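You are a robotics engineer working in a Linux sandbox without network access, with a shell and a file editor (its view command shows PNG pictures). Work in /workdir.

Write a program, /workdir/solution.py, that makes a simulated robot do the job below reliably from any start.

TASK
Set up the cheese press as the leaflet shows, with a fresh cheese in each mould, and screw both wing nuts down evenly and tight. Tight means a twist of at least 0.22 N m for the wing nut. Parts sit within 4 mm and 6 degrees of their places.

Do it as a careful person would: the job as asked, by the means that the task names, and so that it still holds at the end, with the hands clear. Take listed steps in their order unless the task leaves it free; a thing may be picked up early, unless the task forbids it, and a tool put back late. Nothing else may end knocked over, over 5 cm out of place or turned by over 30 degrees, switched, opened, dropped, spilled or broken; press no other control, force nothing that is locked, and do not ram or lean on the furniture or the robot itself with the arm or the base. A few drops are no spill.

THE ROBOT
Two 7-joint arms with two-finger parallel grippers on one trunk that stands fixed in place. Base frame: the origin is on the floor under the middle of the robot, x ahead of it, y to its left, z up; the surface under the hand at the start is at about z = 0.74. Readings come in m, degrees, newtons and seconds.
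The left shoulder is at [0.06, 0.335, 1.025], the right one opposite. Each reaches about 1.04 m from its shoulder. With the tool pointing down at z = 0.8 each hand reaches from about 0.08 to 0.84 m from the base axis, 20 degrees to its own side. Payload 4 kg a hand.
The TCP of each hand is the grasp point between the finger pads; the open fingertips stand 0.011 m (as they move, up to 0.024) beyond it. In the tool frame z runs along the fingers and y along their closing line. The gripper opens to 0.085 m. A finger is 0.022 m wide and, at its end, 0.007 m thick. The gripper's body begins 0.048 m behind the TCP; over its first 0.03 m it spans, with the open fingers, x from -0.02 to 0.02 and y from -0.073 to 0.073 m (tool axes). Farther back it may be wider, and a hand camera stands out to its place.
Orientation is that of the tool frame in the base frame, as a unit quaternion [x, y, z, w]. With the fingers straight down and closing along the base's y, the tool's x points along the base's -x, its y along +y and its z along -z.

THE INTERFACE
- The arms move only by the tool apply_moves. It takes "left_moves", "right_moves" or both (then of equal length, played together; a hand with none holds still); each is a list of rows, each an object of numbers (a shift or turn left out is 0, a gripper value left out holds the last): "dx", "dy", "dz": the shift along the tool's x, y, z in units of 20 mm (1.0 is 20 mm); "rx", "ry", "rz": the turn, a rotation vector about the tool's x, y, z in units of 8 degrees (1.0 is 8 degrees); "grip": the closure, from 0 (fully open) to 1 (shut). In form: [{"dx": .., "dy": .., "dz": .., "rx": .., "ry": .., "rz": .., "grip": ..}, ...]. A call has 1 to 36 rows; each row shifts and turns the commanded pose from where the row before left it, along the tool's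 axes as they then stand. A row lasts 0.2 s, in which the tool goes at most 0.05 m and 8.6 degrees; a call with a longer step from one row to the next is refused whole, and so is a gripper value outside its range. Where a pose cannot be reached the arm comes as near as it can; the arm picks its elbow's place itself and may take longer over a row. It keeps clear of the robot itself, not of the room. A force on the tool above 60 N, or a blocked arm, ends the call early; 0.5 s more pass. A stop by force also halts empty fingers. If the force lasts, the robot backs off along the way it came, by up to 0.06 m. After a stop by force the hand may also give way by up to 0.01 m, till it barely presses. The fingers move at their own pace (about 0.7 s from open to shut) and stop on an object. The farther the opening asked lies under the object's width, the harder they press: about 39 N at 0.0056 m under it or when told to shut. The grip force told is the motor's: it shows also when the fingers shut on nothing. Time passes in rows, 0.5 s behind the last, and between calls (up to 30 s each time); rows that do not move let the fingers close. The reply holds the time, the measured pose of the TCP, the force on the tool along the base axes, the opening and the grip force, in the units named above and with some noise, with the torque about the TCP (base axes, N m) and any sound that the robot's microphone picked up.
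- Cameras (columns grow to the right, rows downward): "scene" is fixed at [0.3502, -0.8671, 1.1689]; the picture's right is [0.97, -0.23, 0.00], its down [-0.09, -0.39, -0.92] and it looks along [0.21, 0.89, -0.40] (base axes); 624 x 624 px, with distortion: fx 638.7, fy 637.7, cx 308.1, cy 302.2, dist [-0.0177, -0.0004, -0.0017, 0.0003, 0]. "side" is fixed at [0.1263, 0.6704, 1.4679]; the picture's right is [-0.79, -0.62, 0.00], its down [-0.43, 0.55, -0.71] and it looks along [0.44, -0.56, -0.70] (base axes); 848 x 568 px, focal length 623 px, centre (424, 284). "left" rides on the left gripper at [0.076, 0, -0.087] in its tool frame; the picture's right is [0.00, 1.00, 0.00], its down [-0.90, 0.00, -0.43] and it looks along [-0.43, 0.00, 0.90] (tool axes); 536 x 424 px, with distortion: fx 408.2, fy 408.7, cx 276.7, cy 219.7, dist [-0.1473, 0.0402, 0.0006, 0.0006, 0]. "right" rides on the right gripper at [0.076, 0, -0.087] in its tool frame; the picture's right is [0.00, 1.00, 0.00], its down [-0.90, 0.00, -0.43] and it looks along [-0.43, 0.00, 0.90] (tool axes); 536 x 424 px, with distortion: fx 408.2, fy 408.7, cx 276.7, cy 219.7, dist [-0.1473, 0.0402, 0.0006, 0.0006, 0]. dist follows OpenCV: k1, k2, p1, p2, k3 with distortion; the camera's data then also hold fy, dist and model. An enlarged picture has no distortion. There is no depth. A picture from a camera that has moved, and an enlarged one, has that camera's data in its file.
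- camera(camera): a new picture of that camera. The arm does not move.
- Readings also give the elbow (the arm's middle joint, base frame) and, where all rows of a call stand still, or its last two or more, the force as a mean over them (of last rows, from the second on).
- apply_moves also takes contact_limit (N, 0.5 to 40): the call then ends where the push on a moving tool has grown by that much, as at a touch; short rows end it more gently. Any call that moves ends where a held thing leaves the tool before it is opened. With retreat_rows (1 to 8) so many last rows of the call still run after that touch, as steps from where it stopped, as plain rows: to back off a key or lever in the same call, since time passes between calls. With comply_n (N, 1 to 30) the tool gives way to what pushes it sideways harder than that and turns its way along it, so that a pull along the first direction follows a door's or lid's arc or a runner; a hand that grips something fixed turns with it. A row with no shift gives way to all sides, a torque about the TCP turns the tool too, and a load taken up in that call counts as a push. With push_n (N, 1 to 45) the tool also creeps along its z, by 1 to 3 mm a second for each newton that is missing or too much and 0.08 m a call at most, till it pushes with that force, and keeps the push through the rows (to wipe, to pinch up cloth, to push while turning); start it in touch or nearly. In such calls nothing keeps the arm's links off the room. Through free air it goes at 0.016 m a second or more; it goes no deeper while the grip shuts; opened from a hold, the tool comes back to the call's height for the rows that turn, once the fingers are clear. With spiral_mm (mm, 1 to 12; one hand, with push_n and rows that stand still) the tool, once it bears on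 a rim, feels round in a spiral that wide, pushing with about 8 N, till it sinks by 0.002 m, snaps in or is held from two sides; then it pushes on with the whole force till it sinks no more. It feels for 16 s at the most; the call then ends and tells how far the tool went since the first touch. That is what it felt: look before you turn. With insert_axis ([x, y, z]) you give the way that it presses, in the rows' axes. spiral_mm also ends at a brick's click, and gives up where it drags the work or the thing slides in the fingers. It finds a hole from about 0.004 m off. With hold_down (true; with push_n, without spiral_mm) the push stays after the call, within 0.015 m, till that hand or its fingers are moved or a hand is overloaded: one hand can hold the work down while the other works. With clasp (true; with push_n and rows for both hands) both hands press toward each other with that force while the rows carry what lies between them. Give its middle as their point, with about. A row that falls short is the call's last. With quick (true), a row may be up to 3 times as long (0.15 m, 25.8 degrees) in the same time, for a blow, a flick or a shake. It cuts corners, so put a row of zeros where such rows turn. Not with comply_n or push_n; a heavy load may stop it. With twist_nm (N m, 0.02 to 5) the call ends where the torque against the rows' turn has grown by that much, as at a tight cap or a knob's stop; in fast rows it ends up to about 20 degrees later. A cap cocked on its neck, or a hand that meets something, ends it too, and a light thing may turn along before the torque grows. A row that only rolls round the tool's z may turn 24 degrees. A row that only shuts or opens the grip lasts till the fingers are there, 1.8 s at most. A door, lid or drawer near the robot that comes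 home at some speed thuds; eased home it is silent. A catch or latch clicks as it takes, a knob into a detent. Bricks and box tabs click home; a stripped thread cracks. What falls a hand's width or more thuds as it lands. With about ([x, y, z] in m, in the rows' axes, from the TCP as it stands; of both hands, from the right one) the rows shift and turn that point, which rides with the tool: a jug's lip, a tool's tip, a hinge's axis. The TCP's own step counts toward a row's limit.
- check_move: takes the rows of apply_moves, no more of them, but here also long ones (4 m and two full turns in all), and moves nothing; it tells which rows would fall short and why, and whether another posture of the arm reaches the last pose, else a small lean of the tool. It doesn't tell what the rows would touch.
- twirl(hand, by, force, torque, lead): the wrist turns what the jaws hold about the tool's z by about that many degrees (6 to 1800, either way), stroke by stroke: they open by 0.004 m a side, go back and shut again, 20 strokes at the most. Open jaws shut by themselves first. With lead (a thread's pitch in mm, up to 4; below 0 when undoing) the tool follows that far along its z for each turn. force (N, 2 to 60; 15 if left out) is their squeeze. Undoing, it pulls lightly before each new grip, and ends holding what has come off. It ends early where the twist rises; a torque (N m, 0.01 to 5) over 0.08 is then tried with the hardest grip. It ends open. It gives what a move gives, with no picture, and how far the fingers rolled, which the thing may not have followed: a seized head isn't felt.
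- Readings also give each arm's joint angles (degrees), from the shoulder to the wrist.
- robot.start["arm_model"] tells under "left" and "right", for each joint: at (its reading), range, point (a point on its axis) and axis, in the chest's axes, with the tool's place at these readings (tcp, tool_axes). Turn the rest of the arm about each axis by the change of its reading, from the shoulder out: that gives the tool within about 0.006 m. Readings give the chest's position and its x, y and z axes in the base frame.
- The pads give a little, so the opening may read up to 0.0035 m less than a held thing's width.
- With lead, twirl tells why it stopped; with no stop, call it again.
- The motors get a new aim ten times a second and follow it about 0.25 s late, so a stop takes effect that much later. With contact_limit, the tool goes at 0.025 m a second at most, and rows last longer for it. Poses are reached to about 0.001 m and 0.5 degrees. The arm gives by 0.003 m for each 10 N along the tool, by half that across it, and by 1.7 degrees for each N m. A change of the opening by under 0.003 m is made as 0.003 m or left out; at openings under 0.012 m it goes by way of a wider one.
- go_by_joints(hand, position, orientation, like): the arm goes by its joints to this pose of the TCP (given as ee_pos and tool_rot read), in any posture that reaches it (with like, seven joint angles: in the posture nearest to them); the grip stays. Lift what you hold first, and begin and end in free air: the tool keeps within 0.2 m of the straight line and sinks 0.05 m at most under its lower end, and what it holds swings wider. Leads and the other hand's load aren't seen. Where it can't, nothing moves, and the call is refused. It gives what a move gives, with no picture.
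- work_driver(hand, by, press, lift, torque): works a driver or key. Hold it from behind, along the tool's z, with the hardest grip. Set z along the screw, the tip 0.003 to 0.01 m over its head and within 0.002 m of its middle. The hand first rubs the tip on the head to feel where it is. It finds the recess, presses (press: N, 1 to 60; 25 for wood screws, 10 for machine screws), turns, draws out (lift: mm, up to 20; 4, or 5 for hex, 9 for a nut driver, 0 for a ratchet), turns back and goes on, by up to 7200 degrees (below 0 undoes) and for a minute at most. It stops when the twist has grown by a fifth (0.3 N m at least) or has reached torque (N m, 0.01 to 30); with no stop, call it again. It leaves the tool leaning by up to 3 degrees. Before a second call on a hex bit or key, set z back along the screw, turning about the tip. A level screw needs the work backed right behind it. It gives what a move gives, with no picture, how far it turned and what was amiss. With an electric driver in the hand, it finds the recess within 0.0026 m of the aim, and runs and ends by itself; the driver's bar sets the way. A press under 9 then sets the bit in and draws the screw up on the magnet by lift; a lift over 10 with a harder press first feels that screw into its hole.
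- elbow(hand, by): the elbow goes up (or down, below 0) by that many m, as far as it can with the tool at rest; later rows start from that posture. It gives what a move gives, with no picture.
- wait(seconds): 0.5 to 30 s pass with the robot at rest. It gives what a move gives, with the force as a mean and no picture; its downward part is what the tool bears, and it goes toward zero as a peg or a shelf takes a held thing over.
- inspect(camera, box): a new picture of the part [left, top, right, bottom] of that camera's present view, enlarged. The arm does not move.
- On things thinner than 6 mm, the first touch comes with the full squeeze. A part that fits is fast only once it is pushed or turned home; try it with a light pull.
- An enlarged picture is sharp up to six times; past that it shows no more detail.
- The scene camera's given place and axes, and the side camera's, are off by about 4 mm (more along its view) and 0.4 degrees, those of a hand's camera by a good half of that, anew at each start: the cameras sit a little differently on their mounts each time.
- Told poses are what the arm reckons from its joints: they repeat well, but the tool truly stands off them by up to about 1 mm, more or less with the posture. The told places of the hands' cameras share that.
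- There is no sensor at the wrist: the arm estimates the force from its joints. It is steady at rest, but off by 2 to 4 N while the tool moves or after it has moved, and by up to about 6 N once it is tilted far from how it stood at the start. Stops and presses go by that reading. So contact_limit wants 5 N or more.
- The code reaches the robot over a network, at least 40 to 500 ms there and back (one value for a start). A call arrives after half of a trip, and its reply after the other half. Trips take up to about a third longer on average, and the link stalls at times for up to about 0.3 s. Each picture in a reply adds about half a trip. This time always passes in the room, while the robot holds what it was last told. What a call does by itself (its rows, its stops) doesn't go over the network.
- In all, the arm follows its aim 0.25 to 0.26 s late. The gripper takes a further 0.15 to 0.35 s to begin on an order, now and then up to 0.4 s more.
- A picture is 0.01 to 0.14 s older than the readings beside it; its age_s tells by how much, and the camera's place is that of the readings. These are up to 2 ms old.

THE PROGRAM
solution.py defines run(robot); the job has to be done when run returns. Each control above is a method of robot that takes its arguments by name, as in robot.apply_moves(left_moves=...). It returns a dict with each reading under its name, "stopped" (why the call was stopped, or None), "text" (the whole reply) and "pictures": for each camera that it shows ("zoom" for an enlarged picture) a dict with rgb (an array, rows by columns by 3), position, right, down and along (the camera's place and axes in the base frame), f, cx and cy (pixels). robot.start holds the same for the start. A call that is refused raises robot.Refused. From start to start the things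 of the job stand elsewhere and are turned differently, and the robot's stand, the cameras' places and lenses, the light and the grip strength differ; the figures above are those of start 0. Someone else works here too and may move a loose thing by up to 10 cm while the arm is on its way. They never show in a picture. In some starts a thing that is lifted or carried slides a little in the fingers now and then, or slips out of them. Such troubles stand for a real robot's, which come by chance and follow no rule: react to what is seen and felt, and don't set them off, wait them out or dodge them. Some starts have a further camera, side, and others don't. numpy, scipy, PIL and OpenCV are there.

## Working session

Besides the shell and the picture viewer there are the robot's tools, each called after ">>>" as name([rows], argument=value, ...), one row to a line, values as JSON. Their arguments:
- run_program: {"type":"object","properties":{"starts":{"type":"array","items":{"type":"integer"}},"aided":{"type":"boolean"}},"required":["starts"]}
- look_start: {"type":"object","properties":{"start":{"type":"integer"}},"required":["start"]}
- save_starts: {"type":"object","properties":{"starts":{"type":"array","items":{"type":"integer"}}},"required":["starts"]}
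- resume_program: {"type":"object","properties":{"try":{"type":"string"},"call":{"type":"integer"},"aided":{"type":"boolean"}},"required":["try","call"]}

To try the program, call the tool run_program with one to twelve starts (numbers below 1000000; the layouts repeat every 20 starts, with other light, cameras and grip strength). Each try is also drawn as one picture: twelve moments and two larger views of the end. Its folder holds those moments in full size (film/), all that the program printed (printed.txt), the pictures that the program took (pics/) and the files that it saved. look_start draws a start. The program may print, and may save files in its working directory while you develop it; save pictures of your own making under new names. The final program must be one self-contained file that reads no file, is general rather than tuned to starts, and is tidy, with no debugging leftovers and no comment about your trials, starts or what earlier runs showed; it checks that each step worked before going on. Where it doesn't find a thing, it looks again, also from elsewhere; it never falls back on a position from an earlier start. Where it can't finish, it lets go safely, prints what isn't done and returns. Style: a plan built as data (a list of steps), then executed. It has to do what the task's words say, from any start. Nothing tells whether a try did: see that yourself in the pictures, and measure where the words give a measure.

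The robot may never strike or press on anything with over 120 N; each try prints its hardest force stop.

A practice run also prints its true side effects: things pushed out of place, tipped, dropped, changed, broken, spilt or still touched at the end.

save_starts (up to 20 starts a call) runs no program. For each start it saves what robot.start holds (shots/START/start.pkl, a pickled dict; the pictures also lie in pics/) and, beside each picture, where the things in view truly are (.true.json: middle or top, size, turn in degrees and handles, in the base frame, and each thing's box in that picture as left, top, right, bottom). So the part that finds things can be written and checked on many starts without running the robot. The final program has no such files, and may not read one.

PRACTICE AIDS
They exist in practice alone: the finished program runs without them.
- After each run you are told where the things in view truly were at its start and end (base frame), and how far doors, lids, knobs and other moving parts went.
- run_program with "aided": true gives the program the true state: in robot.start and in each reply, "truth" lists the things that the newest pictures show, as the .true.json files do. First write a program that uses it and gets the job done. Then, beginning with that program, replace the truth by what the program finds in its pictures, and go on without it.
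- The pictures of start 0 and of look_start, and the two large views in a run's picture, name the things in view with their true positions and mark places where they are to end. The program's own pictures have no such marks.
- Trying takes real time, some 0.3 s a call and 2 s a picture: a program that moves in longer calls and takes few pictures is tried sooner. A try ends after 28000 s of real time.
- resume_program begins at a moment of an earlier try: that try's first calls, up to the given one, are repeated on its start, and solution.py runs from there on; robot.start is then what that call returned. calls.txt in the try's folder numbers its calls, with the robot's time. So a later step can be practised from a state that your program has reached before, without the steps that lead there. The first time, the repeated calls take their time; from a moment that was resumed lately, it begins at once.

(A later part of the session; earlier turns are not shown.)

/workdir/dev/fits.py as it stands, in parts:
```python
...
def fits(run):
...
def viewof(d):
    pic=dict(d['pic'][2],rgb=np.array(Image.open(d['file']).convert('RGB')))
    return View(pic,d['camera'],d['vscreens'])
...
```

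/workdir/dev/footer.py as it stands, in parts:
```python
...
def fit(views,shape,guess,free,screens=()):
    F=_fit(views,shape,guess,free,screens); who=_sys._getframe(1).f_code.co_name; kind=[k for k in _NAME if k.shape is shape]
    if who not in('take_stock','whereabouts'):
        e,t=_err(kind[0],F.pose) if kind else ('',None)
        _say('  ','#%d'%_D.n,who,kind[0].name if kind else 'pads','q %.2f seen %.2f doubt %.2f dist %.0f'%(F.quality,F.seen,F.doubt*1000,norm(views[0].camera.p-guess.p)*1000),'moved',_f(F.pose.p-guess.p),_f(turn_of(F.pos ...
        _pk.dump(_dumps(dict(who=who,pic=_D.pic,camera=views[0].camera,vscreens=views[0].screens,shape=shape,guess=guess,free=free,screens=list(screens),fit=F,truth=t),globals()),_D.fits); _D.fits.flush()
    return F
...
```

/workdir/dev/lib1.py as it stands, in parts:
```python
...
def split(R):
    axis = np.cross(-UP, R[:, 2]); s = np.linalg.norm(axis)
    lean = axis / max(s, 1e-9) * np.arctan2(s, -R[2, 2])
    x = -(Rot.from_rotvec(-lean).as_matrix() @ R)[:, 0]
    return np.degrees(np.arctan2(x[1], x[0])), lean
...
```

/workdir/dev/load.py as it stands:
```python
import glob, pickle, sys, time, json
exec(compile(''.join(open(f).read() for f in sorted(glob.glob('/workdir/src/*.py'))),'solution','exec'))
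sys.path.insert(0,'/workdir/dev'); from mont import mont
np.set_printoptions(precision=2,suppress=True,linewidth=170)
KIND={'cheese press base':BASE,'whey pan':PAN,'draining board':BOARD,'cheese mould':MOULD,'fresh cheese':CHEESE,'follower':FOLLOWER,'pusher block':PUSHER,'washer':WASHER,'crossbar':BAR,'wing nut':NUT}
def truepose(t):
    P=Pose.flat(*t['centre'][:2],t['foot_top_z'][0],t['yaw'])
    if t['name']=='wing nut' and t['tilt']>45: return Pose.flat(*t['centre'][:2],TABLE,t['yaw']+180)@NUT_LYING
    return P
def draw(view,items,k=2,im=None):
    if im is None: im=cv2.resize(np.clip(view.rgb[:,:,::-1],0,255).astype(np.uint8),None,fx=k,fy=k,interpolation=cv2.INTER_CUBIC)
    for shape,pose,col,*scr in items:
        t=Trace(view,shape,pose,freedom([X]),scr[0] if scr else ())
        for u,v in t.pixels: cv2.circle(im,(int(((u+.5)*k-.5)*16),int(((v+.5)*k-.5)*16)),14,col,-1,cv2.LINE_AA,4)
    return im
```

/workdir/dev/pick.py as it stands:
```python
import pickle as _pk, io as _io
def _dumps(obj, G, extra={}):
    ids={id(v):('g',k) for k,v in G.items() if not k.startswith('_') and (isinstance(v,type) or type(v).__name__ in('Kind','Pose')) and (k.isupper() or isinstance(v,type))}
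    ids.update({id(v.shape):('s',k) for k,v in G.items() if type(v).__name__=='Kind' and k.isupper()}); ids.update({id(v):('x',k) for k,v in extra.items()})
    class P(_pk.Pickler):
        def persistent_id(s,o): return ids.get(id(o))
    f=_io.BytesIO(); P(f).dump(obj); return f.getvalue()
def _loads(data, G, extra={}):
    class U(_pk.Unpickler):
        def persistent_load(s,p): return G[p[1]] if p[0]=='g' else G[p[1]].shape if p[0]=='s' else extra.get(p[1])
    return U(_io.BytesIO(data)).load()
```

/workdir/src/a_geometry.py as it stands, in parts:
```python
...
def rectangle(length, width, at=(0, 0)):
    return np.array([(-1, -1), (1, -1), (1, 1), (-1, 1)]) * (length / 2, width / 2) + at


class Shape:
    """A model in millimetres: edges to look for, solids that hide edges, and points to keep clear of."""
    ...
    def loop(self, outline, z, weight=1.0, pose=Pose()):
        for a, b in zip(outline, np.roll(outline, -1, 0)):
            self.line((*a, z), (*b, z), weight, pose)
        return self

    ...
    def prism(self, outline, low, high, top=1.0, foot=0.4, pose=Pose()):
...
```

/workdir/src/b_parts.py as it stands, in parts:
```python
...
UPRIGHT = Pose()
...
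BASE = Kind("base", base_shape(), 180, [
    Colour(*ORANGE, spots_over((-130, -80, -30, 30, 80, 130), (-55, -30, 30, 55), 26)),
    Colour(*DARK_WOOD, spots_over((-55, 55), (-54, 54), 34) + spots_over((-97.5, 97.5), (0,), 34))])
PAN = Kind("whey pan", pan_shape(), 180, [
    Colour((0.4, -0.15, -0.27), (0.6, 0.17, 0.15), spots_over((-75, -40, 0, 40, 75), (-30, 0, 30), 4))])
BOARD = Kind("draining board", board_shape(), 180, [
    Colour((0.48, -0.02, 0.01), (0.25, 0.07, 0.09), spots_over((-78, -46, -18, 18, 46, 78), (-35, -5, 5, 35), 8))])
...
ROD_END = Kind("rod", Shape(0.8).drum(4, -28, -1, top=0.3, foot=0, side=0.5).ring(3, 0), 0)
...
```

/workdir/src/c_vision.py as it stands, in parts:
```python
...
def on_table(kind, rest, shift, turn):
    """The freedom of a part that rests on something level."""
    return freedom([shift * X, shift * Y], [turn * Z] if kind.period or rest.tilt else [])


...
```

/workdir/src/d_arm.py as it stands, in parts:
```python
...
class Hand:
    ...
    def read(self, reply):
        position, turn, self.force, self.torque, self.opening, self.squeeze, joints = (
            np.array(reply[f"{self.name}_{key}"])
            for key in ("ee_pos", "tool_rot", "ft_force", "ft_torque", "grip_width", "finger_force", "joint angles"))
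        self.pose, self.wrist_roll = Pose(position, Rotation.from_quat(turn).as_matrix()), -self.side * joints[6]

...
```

View /workdir/dev/m1.png

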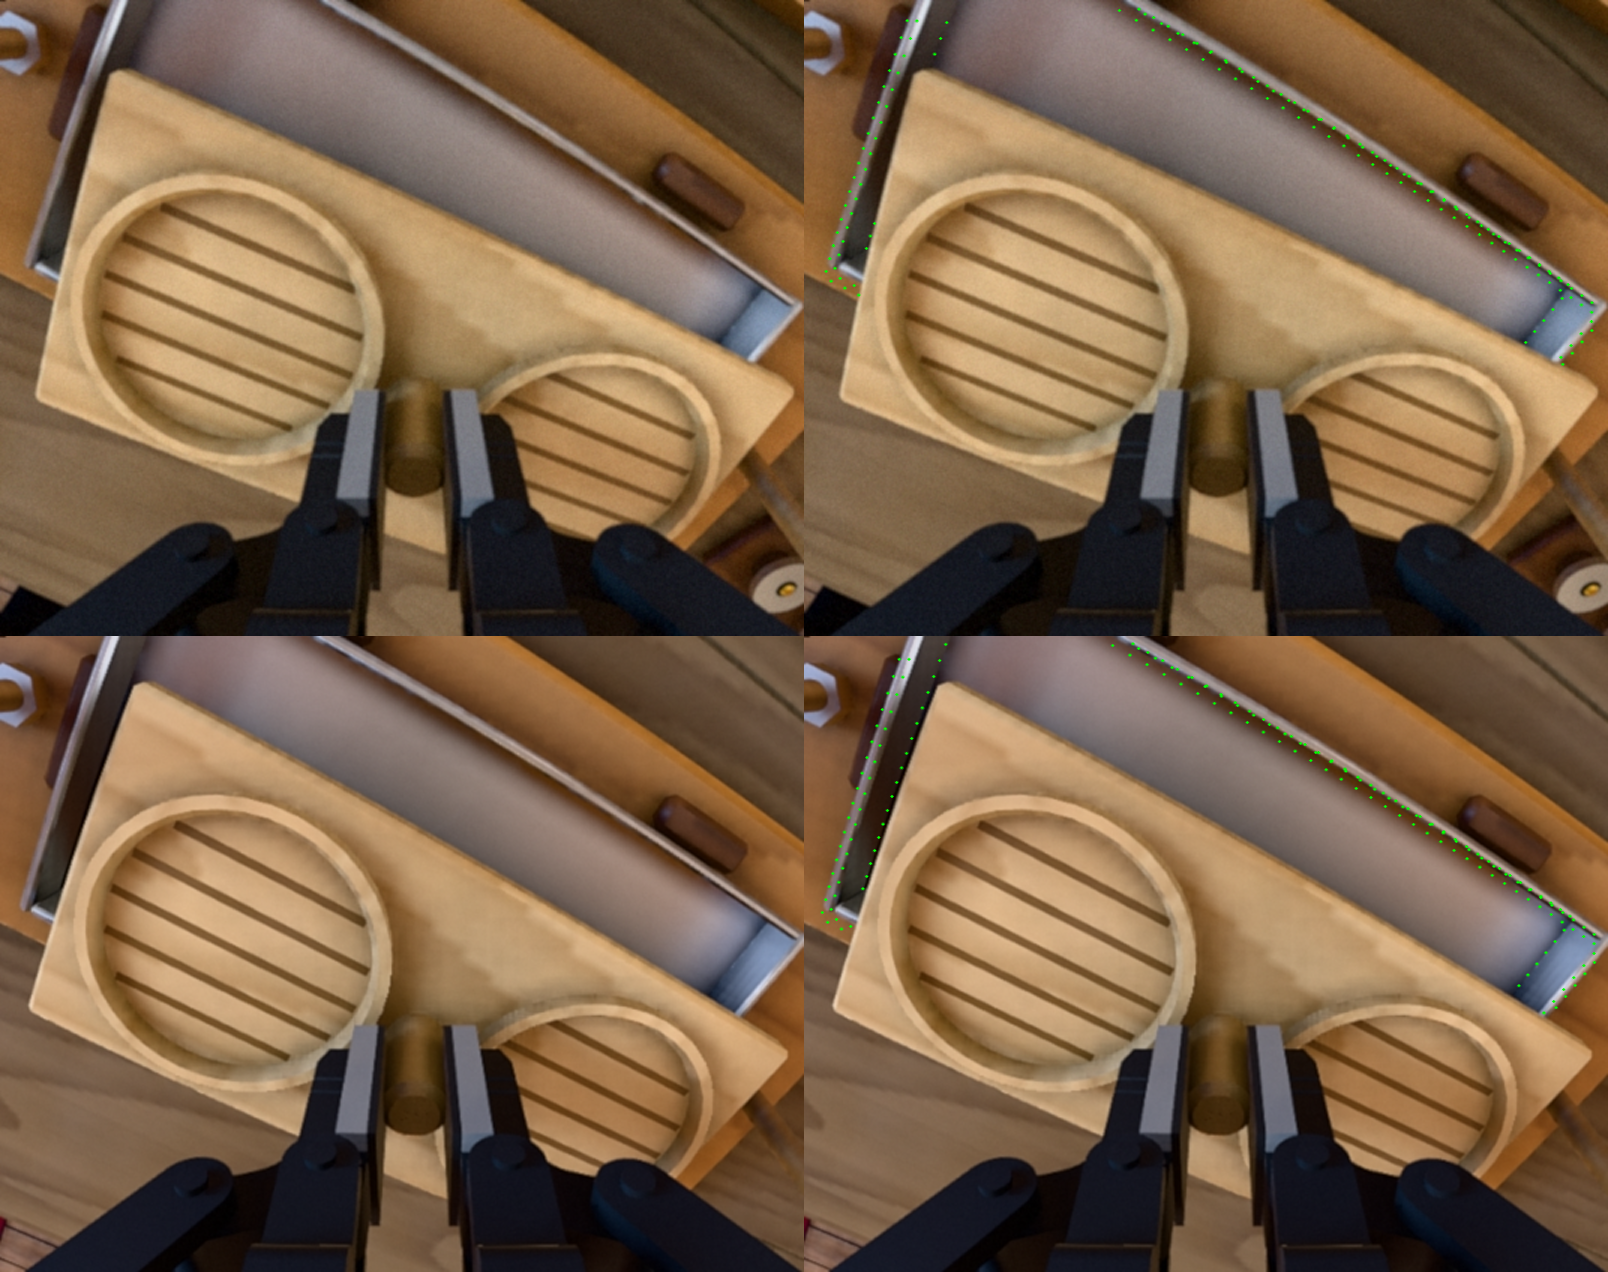

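```bash
cd /workdir; cat > dev/c4.py <<'E'
exec(open('/workdir/dev/fits.py').read())
def pan(outer=(182,94),inner=(178,90),top=19,floor=3,w=(1,.6,.6),foot=.3):
    shape = Shape(4).prism(rectangle(182, 94), 1, 3, top=0, foot=foot)
    for side in (-1, 1):
        shape.prism(rectangle(182, 2, (0, side * 46)), 3, top, top=0, foot=0)
        shape.prism(rectangle(2, 90, (side * 90, 0)), 3, top, top=0, foot=0)
    return shape.loop(rectangle(*outer), top,w[0]).loop(rectangle(*inner), top, w[1]).loop(rectangle(178,90), floor, w[2])
cases=[]
for run in sorted(r.split('/')[-1] for r in glob.glob('/workdir/runs/034*')):
    F=fits(run); i=[i for i,d in enumerate(F) if d['kind'] is BOARD and d['who']=='check_hold'][0]; d=[d for d in F[i:] if d['kind'] is PAN][0]
    B=[x['truth'] for x in F if x['kind'] is BASE and x['truth']]
    cases.append((run,d,viewof(d),B[-1]))
if __name__=='__main__':
  for name,shape in dict(now=pan(),w111=pan(w=(1,1,1)),w110=pan(w=(1,1,0)),w1_5_0=pan(w=(1,.5,0)),top20=pan(top=20),thin=pan(inner=(179,91)),thick=pan(inner=(177,89)),top195=pan(top=19.5,inner=(179,91),w=(1,1,.5))).items():
    out=[];q=[]
    for run,d,v,b in cases:
        f=fit([v],shape,d['guess'],d['free'],d['screens']); out.append('%.1f,%.1f'%tuple((f.pose.p-d['truth']['centre'])[:2]*1000)); q.append(f.quality)
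    print(name,'%.3f'%np.mean(q),*out,flush=True)
  out=[]
  for run,d,v,b in cases:
    bp=[p for s,p in d['screens'] if s is BASE.shape][0]; scr=[(s,p) for s,p in d['screens'] if s not in (BASE.shape,ROD_END.shape)]+[(PAN.shape,d['guess'])]
    f=fit([v],BASE.shape,bp,on_table(BASE,UPRIGHT,.005,3),scr); out.append('%.1f,%.1f(%.2f)'%(*(f.pose.p-b['centre'])[:2]*1000,f.quality))
  print('base',*out)
E
python dev/c4.py
```

```text
now 0.670 -2.5,-1.6 -0.5,0.5 -1.4,-0.6 -1.8,0.9 -3.9,-2.7 -2.6,-1.5 -0.2,-2.4 0.0,1.9 -0.2,1.5 -0.5,0.5 0.4,0.5 -1.5,0.9
w111 0.663 -2.5,-1.6 -0.6,0.5 0.7,-0.6 -2.1,0.9 -3.9,-2.7 -0.4,-1.7 -0.4,-2.4 -0.5,2.9 -0.3,1.5 -0.6,0.6 0.3,0.5 0.8,1.1
w110 0.664 -2.5,-1.6 -0.6,0.5 0.7,-0.6 -4.2,1.0 -1.7,-2.6 -0.4,-1.5 -0.3,-2.4 -0.0,1.8 -0.4,-0.8 -0.7,0.5 0.7,-1.5 0.6,1.2
w1_5_0 0.692 -2.5,-1.6 -2.9,0.4 -1.4,-0.6 -4.2,1.0 -3.9,-2.6 -2.6,-1.5 -0.2,-2.4 0.1,1.8 -0.3,-0.9 -0.5,0.4 0.5,0.3 -1.5,0.9
top20 0.661 -0.1,-2.0 -0.5,0.1 -1.4,-1.0 -4.2,0.5 -3.9,-3.1 -2.6,-2.0 -0.1,-2.9 -0.2,2.3 -0.3,-0.3 -0.6,0.7 0.6,-1.1 0.8,0.8
thin 0.580 -0.1,-1.7 -0.6,0.4 0.7,-0.7 -1.7,0.9 -1.4,-2.6 -0.2,-1.7 -0.1,-2.6 0.1,2.0 -0.3,1.4 -0.5,0.4 0.4,0.4 0.7,1.0
thick 0.695 0.1,-1.6 -0.4,0.4 -1.4,-0.7 -4.1,1.0 -1.3,-2.6 -2.5,-1.6 -0.1,-2.5 0.2,2.0 -0.1,1.5 -0.4,0.5 0.5,0.5 1.0,1.2
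top195 0.550 -0.1,-1.9 -1.2,-1.4 0.7,-0.9 -2.6,-0.9 -1.5,-1.4 -0.6,-2.0 -0.0,-2.8 -0.7,1.9 -0.4,1.6 -0.7,0.5 0.2,0.6 0.5,0.9
base -0.4,-0.2(0.45) -1.1,-1.8(0.54) 0.6,-1.9(0.56) -2.0,1.7(0.42) -2.0,-0.9(0.41) -0.4,-0.6(0.42) 2.7,-0.8(0.46) -0.4,1.3(0.46) 0.4,-0.6(0.54) -1.7,-0.5(0.52) -0.5,-0.2(0.49) 0.5,-3.6(0.51)
```

```bash
cd /workdir; wc -l src/*; ls dev; ls
```

```text
# Notes (cheese press)
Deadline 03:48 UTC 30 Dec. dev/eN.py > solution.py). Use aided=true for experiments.
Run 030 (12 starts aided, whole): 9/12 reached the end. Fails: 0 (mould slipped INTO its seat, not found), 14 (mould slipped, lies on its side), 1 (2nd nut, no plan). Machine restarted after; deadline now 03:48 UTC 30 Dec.
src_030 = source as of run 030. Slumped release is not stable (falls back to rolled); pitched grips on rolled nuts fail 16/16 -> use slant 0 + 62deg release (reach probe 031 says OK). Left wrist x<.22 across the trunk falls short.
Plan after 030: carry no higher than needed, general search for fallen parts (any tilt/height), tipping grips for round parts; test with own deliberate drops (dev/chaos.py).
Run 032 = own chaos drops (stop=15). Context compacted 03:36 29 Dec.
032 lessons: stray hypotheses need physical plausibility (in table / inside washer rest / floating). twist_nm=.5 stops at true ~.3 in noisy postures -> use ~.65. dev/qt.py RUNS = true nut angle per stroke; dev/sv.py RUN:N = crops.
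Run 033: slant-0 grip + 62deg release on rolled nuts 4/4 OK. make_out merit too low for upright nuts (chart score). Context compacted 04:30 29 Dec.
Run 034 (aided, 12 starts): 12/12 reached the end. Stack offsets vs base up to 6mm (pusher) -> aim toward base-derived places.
   250 src/a_geometry.py
   191 src/b_parts.py
   303 src/c_vision.py
   259 src/d_arm.py
   244 src/e_room.py
   200 src/f_planner.py
   226 src/g_pilot.py
   329 src/h_job.py
  2002 total
build.py
c1.py
c2.py
c3.py
c4.py
chaos.py
e1.py
e10.py
e11.py
e12.py
e13.py
e14.py
e15.py
e16.py
e17.py
e2.py
e20.py
e20a.py
e3.py
e4.py
e5.py
e6.py
e7.py
e8.py
e9.py
fits.py
footer.py
g1.py
g2.py
g3.py
lib0.py
lib1.py
load.py
m1.png
m2.png
m3.png
mont.py
mounts.pkl
n2.py
n3.py
ortho.py
p1.py
p2.py
pick.py
pv.py
q1.py
q2.py
qs.py
qt.py
s1.py
s2.py
s3.py
s4.py
sn.py
sub.py
survey.py
sv.py
t1.py
t2.py
t3.py
t4.py
t5.py
t6.py
t7.py
t8.py
v1.py
v2.py
vis.py
x1.py
x2.py
x3.py
x4.py
dev
pics
runs
shots
solution.py
src
src_030
start0
```

```bash
cd /workdir; cat src/h_job.py
```

```text
# -------------------------------------------------------------------------------------- the job

# Where a part belongs: on which side, at which place in which part's frame, and by which parts it is aimed.
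Seat = namedtuple("Seat", "kind side support at guides floors entry drop swing")

FORK, FORK_HEIGHT, FORK_PLAY, FORK_LEAD = 0.022, 0.007, 38.8, 12.0
WRIST_SWEEP = 135


class Job:
    """The steps of the job. After a Trouble, each can be taken up again from the state that it left."""

    def __init__(self, robot):
        self.pilot = Pilot(robot)
        self.room, self.hands = self.pilot.room, self.pilot.hands
        self.failures, self.misses = [], 0

    def planner(self, thing):
        return Planner(self.room, self.hands, thing, self.failures)

    def take_stock(self):
        for hand in self.hands:
            hand.rise(max(0, 1.09 - hand.aim.p[2]), 0.03)
            hand.calibrate()
        missing = self.pilot.search([thing for thing in self.room.things if not thing.pose])
        names = [thing.kind.name for thing in missing if thing.kind is not LEAFLET]
        if names:
            raise GiveUp("nowhere to be seen: " + ", ".join(names))
        self.room.add_rods()

    # ---- picking up

    def choose(self, seat):
        """The next carry toward the seat: of a part that is in the way, or else of the one that is easiest."""
        carries = [self.planner(thing).next_carry(self.goal_of(seat)) for thing in self.room.loose(seat.kind) if thing.pose]
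        if not any(carries):
            raise GiveUp(f"no hand can get at the {seat.kind.name}")
        return min(filter(None, carries), key=lambda carry: (carry.thing.last_seen is None, carry.cost))

    def pick_up(self, carry):
        """Takes the part, unless a close look shows it too far off for the grip that was planned."""
        hand, thing, grip, jaws = carry.hand, carry.thing, carry.grip, carry.grip.jaws
        rest, tool = thing.rest, carry.pick @ grip.tool
        self.failures.append(tool)
        vantage = self.pilot.vantage(hand, tool.shifted(APPROACH * Z), [thing], OVER_PARTS, jaws.opening)
        self.pilot.travel(hand, vantage, jaws.opening)
        if thing.awry:
            self.pilot.examine([hand.look()[0]], thing)
        else:
            self.pilot.locate([hand.look()[0]], thing, 0.007, 10)
        part = likest(thing.kind, thing.pose, carry.pick, rest)
        if thing.rest is not rest or norm(part.p - carry.pick.p) > 0.007 or norm(turn_of(part.R.T @ carry.pick.R)) > 9:
            self.failures.pop()
            return False
        tool = part @ grip.tool
        self.pilot.come_over(hand, tool)
        if hand.feel(tool, 8) > 0.002:
            raise Trouble(f"the fingers met something on their way to the {thing.kind.name}")
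        if not hand.grasp(jaws):
            width = hand.opening
            hand.open_to(jaws.opening)
            if width < jaws.width / 2:
                raise Missing(thing)
            raise Trouble(f"the fingers shut to {width / MM:.1f} mm on the {thing.kind.name}")
        hand.load = Load(thing, grip, grip.tool.inverse().shifted(hand.pose.local(tool.p) * (1, 0, 1)))
        thing.lose()
        self.failures.pop()
        hand.rise(APPROACH)
        return True

    # ---- putting down

    def goal_of(self, seat):
        support = self.room.part(seat.support, seat.side).pose
        return Goal(support @ Pose(seat.at), UPRIGHT, seat.entry, seat.drop, seat.swing, True)

    def line_up(self, hand, goal, seat):
        """Looks at the part and its seat together, from above each of the seat's floors, and corrects the goal."""
        turn, views = self.goal_of(seat).pose.inverse() @ goal.pose, []
        for floor in seat.floors:
            hover = resting_pose(goal, hand.load.pose).shifted((goal.entry + HOVER) * Z)
            guides = [self.room.nearest(kind, hover.p) for kind in seat.guides]
            self.pilot.travel(hand, self.pilot.vantage(hand, hover, guides, floor))
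            view, tool = hand.look()
            if not self.pilot.check_hold(hand, view, tool):
                raise Trouble(f"the {seat.kind.name} is not made out between the fingers")
            views.append(view)
            for guide in guides:
                self.pilot.locate(views, guide)
            goal = goal._replace(pose=self.goal_of(seat).pose @ turn)
        return goal

    def nudged(self, pose, hand):
        """After a miss, the aim is varied a little; the crossbar's about the rod that the camera sees."""
        if self.misses == 1:
            return pose
        if hand.load.thing.kind is BAR and self.misses < 4:
            rod = self.room.nearest(ROD_END, hand.pose(hand.mount.p))
            return pose.turned(0.45 * (-1) ** self.misses * Z, rod.pose.p)
        return pose.shifted(0.001 * spin(Z, 120 * self.misses)[:, 0])

    def lower(self, hand, goal):
        """Feels the part down into place, and sees on the way that it has not caught on an edge."""
        kind, rest = hand.load.thing.kind, resting_pose(goal, hand.load.pose)
        self.pilot.come_over(hand, rest)
        stages = [(goal.entry - 0.007, 0.003), (0, 0.006)] if goal.entry > 0.015 else [(0, 0.003 if goal.fine else 0.006)]
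        for height, allowed in stages:
            if hand.feel(rest.shifted((height - 0.0006) * Z)) > 0.0022 and kind in (WASHER, NUT) and goal.fine:
                hand.wriggle()
                rod = self.room.nearest(ROD_END, goal.pose.p)
                self.room.place(rod, rod.pose.shifted(level(hand.pose(hand.load.pose.p) - rod.pose.p)))
            view, tool = hand.look()
            self.pilot.check_hold(hand, view, tool)
            above = ((tool @ hand.load.pose)(kind.shape.skin) - goal.pose(kind.shape.skin))[:, 2] - goal.drop - height
            if above.max() > allowed:
                raise Trouble(f"the {kind.name} stays {above.max() / MM:.1f} mm above its place")
            if kind is BAR and goal.fine and self.pilot.off_the_rods(view, tool @ hand.load.pose):
                raise Trouble("the crossbar is not on both rods")

    def let_go(self, hand, goal):
        thing, grip, held = hand.load
        pose = levelled(hand.pose @ held, goal.rest)
        thing.pose = pose.shifted((goal.pose.p[2] - pose.p[2]) * Z)
        thing.rest, hand.load = goal.rest, None
        hand.open_to(grip.jaws.release)
        hand.rise(0.03)
        return thing

    def set_down(self, hand, goal):
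        """Puts the held part on the table."""
        self.failures.append(resting_pose(goal, hand.load.pose))
        self.pilot.travel(hand, resting_pose(goal, hand.load.pose).shifted((OVER_PARTS - TABLE) * Z))
        self.pilot.check_hold(hand, *hand.look())
        self.lower(hand, goal)
        self.failures.pop()
        self.let_go(hand, goal)

    def seated(self, thing, seat):
        """Counts a loose part to the press if it sits in the seat."""
        place = self.goal_of(seat).pose
        if not thing.pose or norm(level(thing.pose.p - place.p)) > 0.0035:
            return False
        turn = wrap(thing.pose.yaw - place.yaw, thing.kind.period) if thing.kind.period and not seat.swing else 0
        if abs(thing.pose.p[2] - place.p[2]) > 0.003 or max(abs(turn), thing.pose.tilt) > 5:
            return False
        thing.pose = Pose.flat(*thing.pose.p[:2], place.p[2], likest(thing.kind, thing.pose, place).yaw)
        thing.rest, thing.awry = UPRIGHT, False
        self.room.add_to_press(thing)
        return True

    def confirm(self, hand, thing, seat):
        """Sees that the part which was let go sits in its place; if it seems not to, looks from another side too."""
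        self.pilot.travel(hand, self.pilot.vantage(hand, hand.aim, [thing], TABLE))
        views, expected = [hand.look()[0]], thing.pose
        with contextlib.suppress(Missing):
            self.pilot.examine(views, thing)
            if self.seated(thing, seat):
                return
        thing.pose, thing.rest, thing.awry = expected, UPRIGHT, False
        views.append(self.pilot.look_closely(thing, 130 if yaw_and_lean(hand.aim.R)[0] < 0 else 230))
        self.pilot.examine(views, thing)
        if not self.seated(thing, seat):
            raise Trouble(f"the {thing.kind.name} does not sit in its place")

    def fit_part(self, seat):
        """Brings a part to its seat, by way of the table if it has to be turned or to change hands."""
        for _ in range(10):
            hand = next((hand for hand in self.hands if hand.load), None)
            if hand:
                thing, grip, held = hand.load
                _, goal = self.planner(thing).best_goal(hand, grip, held, [self.goal_of(seat)])
                if not goal or self.misses >= 4:
                    goal = self.planner(thing).spot_for_load(hand)
            else:
                parts = self.room.loose(seat.kind)
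                if self.pilot.search([thing for thing in parts if not thing.pose]):
                    raise GiveUp(f"a {seat.kind.name} is nowhere to be seen")
                if any(self.seated(thing, seat) for thing in parts):
                    return
                carry = self.choose(seat)
                hand, goal, self.misses = carry.hand, carry.goal, 0
                if not self.pick_up(carry):
                    continue
            if not goal.fine:
                self.set_down(hand, goal)
                continue
            self.misses += 1
            goal = self.line_up(hand, goal, seat)
            self.lower(hand, goal._replace(pose=self.nudged(goal.pose, hand)))
            if not seat.swing:
                return self.confirm(hand, self.let_go(hand, goal), seat)
            hand.screw_on(seat.swing)
            return self.room.add_to_press(self.let_go(hand, goal))
        raise Trouble(f"the {seat.kind.name} gets no nearer to its place")

    # ---- screwing down

    def fork_pose(self, hand, nut):
        """The nearly shut fingers astride the nut's wings, with room for a long turn of the wrist."""
        hub = nut.pose.p + (FORK_HEIGHT + 0.006) * Z
        poses = [hand.leaned(Pose(hub + (fingertip(FORK) - 0.006) * Z, pointing(nut.pose.yaw - FORK_LEAD + half)), hub)
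                 for half in (0, 180)]
        return max(poses, key=lambda pose: (hand.heading(pose) - WRIST_SWEEP) % 360)

    def stroke(self, nut, degrees, pace, twist):
        """Drives the nut round by at most so many degrees; gives the twist that stopped it, or else 0."""
        hand = min(self.hands, key=lambda hand: max(0.68, norm(hand.arm(self.fork_pose(hand, nut)))) + 0.001 * hand.parked)
        self.pilot.travel(hand, self.fork_pose(hand, nut).shifted(0.024 * Z), FORK)
        self.pilot.locate([hand.look()[0]], nut, 0.004, 25)
        fork = self.fork_pose(hand, nut)
        if hand.feel(fork) > 0.003:
            raise Trouble("the fingers do not get astride the wing nut")
        slack = FORK_PLAY - FORK_LEAD
        degrees = min(degrees, hand.heading(fork) + WRIST_SWEEP - slack)
        hand.play(hand.roll(slack - 6, 8))
        free = hand.torque[2]
        stopped = hand.play(hand.roll(degrees + 6, pace), twist_nm=twist)
        loaded = hand.torque[2]
        rolled = wrap(yaw_and_lean(fork.R)[0] - yaw_and_lean(hand.pose.R)[0] - 150) + 150
        turned = max(0, rolled - slack)
        nut.pose = nut.pose.turned(-turned * Z).shifted(-turned / 360 * THREAD_PITCH * Z)
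        eased = hand.roll(-12, 6)
        hand.play(eased + hand.way(eased[-1], eased[-1].shifted(0.024 * Z), step=0.012))
        return loaded - (free + hand.torque[2]) / 2 if stopped else 0.0

    def run_down(self, side):
        """Spins a nut down to just above its washer."""
        nut, height = self.room.part(NUT, side), self.room.part(WASHER, side).pose.p[2] + 0.0046
        while (degrees := (nut.pose.p[2] - height) / THREAD_PITCH * 360) > 30:
            if self.stroke(nut, degrees, 20, 0.6):
                raise Trouble("the wing nut met a twist on its way down")

    def tighten(self, degrees, pace, twist, times):
        """Gives the nuts short turns by turns, till each has so many times stood firm against most of the twist."""
        borne = {side: [] for side in BOTH}
        for _ in range(16):
            for side, twists in borne.items():
                twists.append(self.stroke(self.room.part(NUT, side), degrees, pace, twist))
            if all(sum(np.array(twists) > 0.6 * twist) >= times for twists in borne.values()):
                return print("twist at the nuts: " + ", ".join(f"{max(twists):.2f} N m" for twists in borne.values()))
        raise GiveUp("the wing nuts do not get tight")

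    def stand_clear(self):
        for hand in self.hands:
            self.pilot.park(hand)

    # ---- when something goes wrong

    def recover(self, trouble):
        """Backs off from the work, and forgets what has turned out wrong."""
        for hand in self.hands:
            if hand.load and isinstance(trouble, Slipped):
                thing, grip, held = hand.load
                thing.lose((hand.pose @ held).p)
                hand.load = None
                hand.open_to(grip.jaws.opening)
            if not hand.parked and not isinstance(trouble, Missing):
                hand.rise(0.04)
        if isinstance(trouble, Missing) and trouble.thing.fitted:
            self.pilot.find_press()
        elif isinstance(trouble, Missing):
            trouble.thing.lose()

    def perform(self, step, setbacks):
        trouble = None
        for _ in range(TRIES):
            try:
                if trouble:
                    self.recover(trouble)
                return step.action(self, *step.details)
            except setbacks as setback:
                trouble = setback
                print(f"{step.words}: {trouble}")
        raise GiveUp(f"it went wrong {TRIES} times")

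    def put_load_down(self):
        for hand in self.hands:
            if hand.load:
                self.set_down(hand, self.planner(hand.load.thing).spot_for_load(hand))
        self.stand_clear()


# ------------------------------------------------------------------------------------- the plan

Step = namedtuple("Step", "words action details")

TRIES = 12
SIDES = {-1: "right ", 0: "", 1: "left "}


def fittings(kind, sides, support, x, z, entry, guides=None, floors=(TABLE,), drop=0, swing=0):
    """The steps that fit a part on each side, with the lengths in millimetres."""
    return [Step(f"fit the {SIDES[side]}{kind.name}", Job.fit_part, [
        Seat(kind, side, support, (side * x * MM, 0, z * MM), guides or [support], floors, entry * MM, drop * MM, swing)])
        for side in sides]


MIDDLE, BOTH = (0,), (-1, 1)
PLAN = [
    Step("find the parts", Job.take_stock, []),
    *fittings(PAN, MIDDLE, BASE, x=0, z=26, entry=8, floors=(OVER_PRESS, TABLE)),
    *fittings(BOARD, MIDDLE, PAN, x=0, z=4, entry=16),
    *fittings(MOULD, BOTH, BOARD, x=46, z=8, entry=5),
    *fittings(CHEESE, BOTH, MOULD, x=0, z=0, entry=27, drop=23),
    *fittings(FOLLOWER, BOTH, MOULD, x=0, z=44, entry=6),
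    *fittings(PUSHER, BOTH, FOLLOWER, x=0, z=12, entry=19),
    *fittings(BAR, MIDDLE, BASE, x=0, z=124, entry=34, guides=[BASE, ROD_END]),
    *fittings(WASHER, BOTH, ROD_END, x=0, z=-14, entry=8, drop=6, guides=[BAR, ROD_END]),
    *fittings(NUT, BOTH, ROD_END, x=0, z=-3.4, entry=4, swing=120, guides=[WASHER, ROD_END]),
    *[Step(f"run the {SIDES[side]}wing nut down", Job.run_down, [side]) for side in BOTH],
    Step("draw both nuts snug", Job.tighten, [100, 3, 0.35, 1]),
    Step("tighten both nuts", Job.tighten, [40, 1.2, 0.62, 2]),
    Step("take the hands away", Job.stand_clear, []),
]


def run(robot):
    job, setbacks = Job(robot), (Trouble, robot.Refused)
    for number, step in enumerate(PLAN):
        try:
            job.perform(step, setbacks)
        except GiveUp as reason:
            print(f"Giving up: {reason}. Not done: " + "; ".join(left.words for left in PLAN[number:]))
            with contextlib.suppress(GiveUp):
                job.perform(Step("let go", Job.put_load_down, []), setbacks)
            return
    print("The press is set up and both wing nuts are tight.")
```

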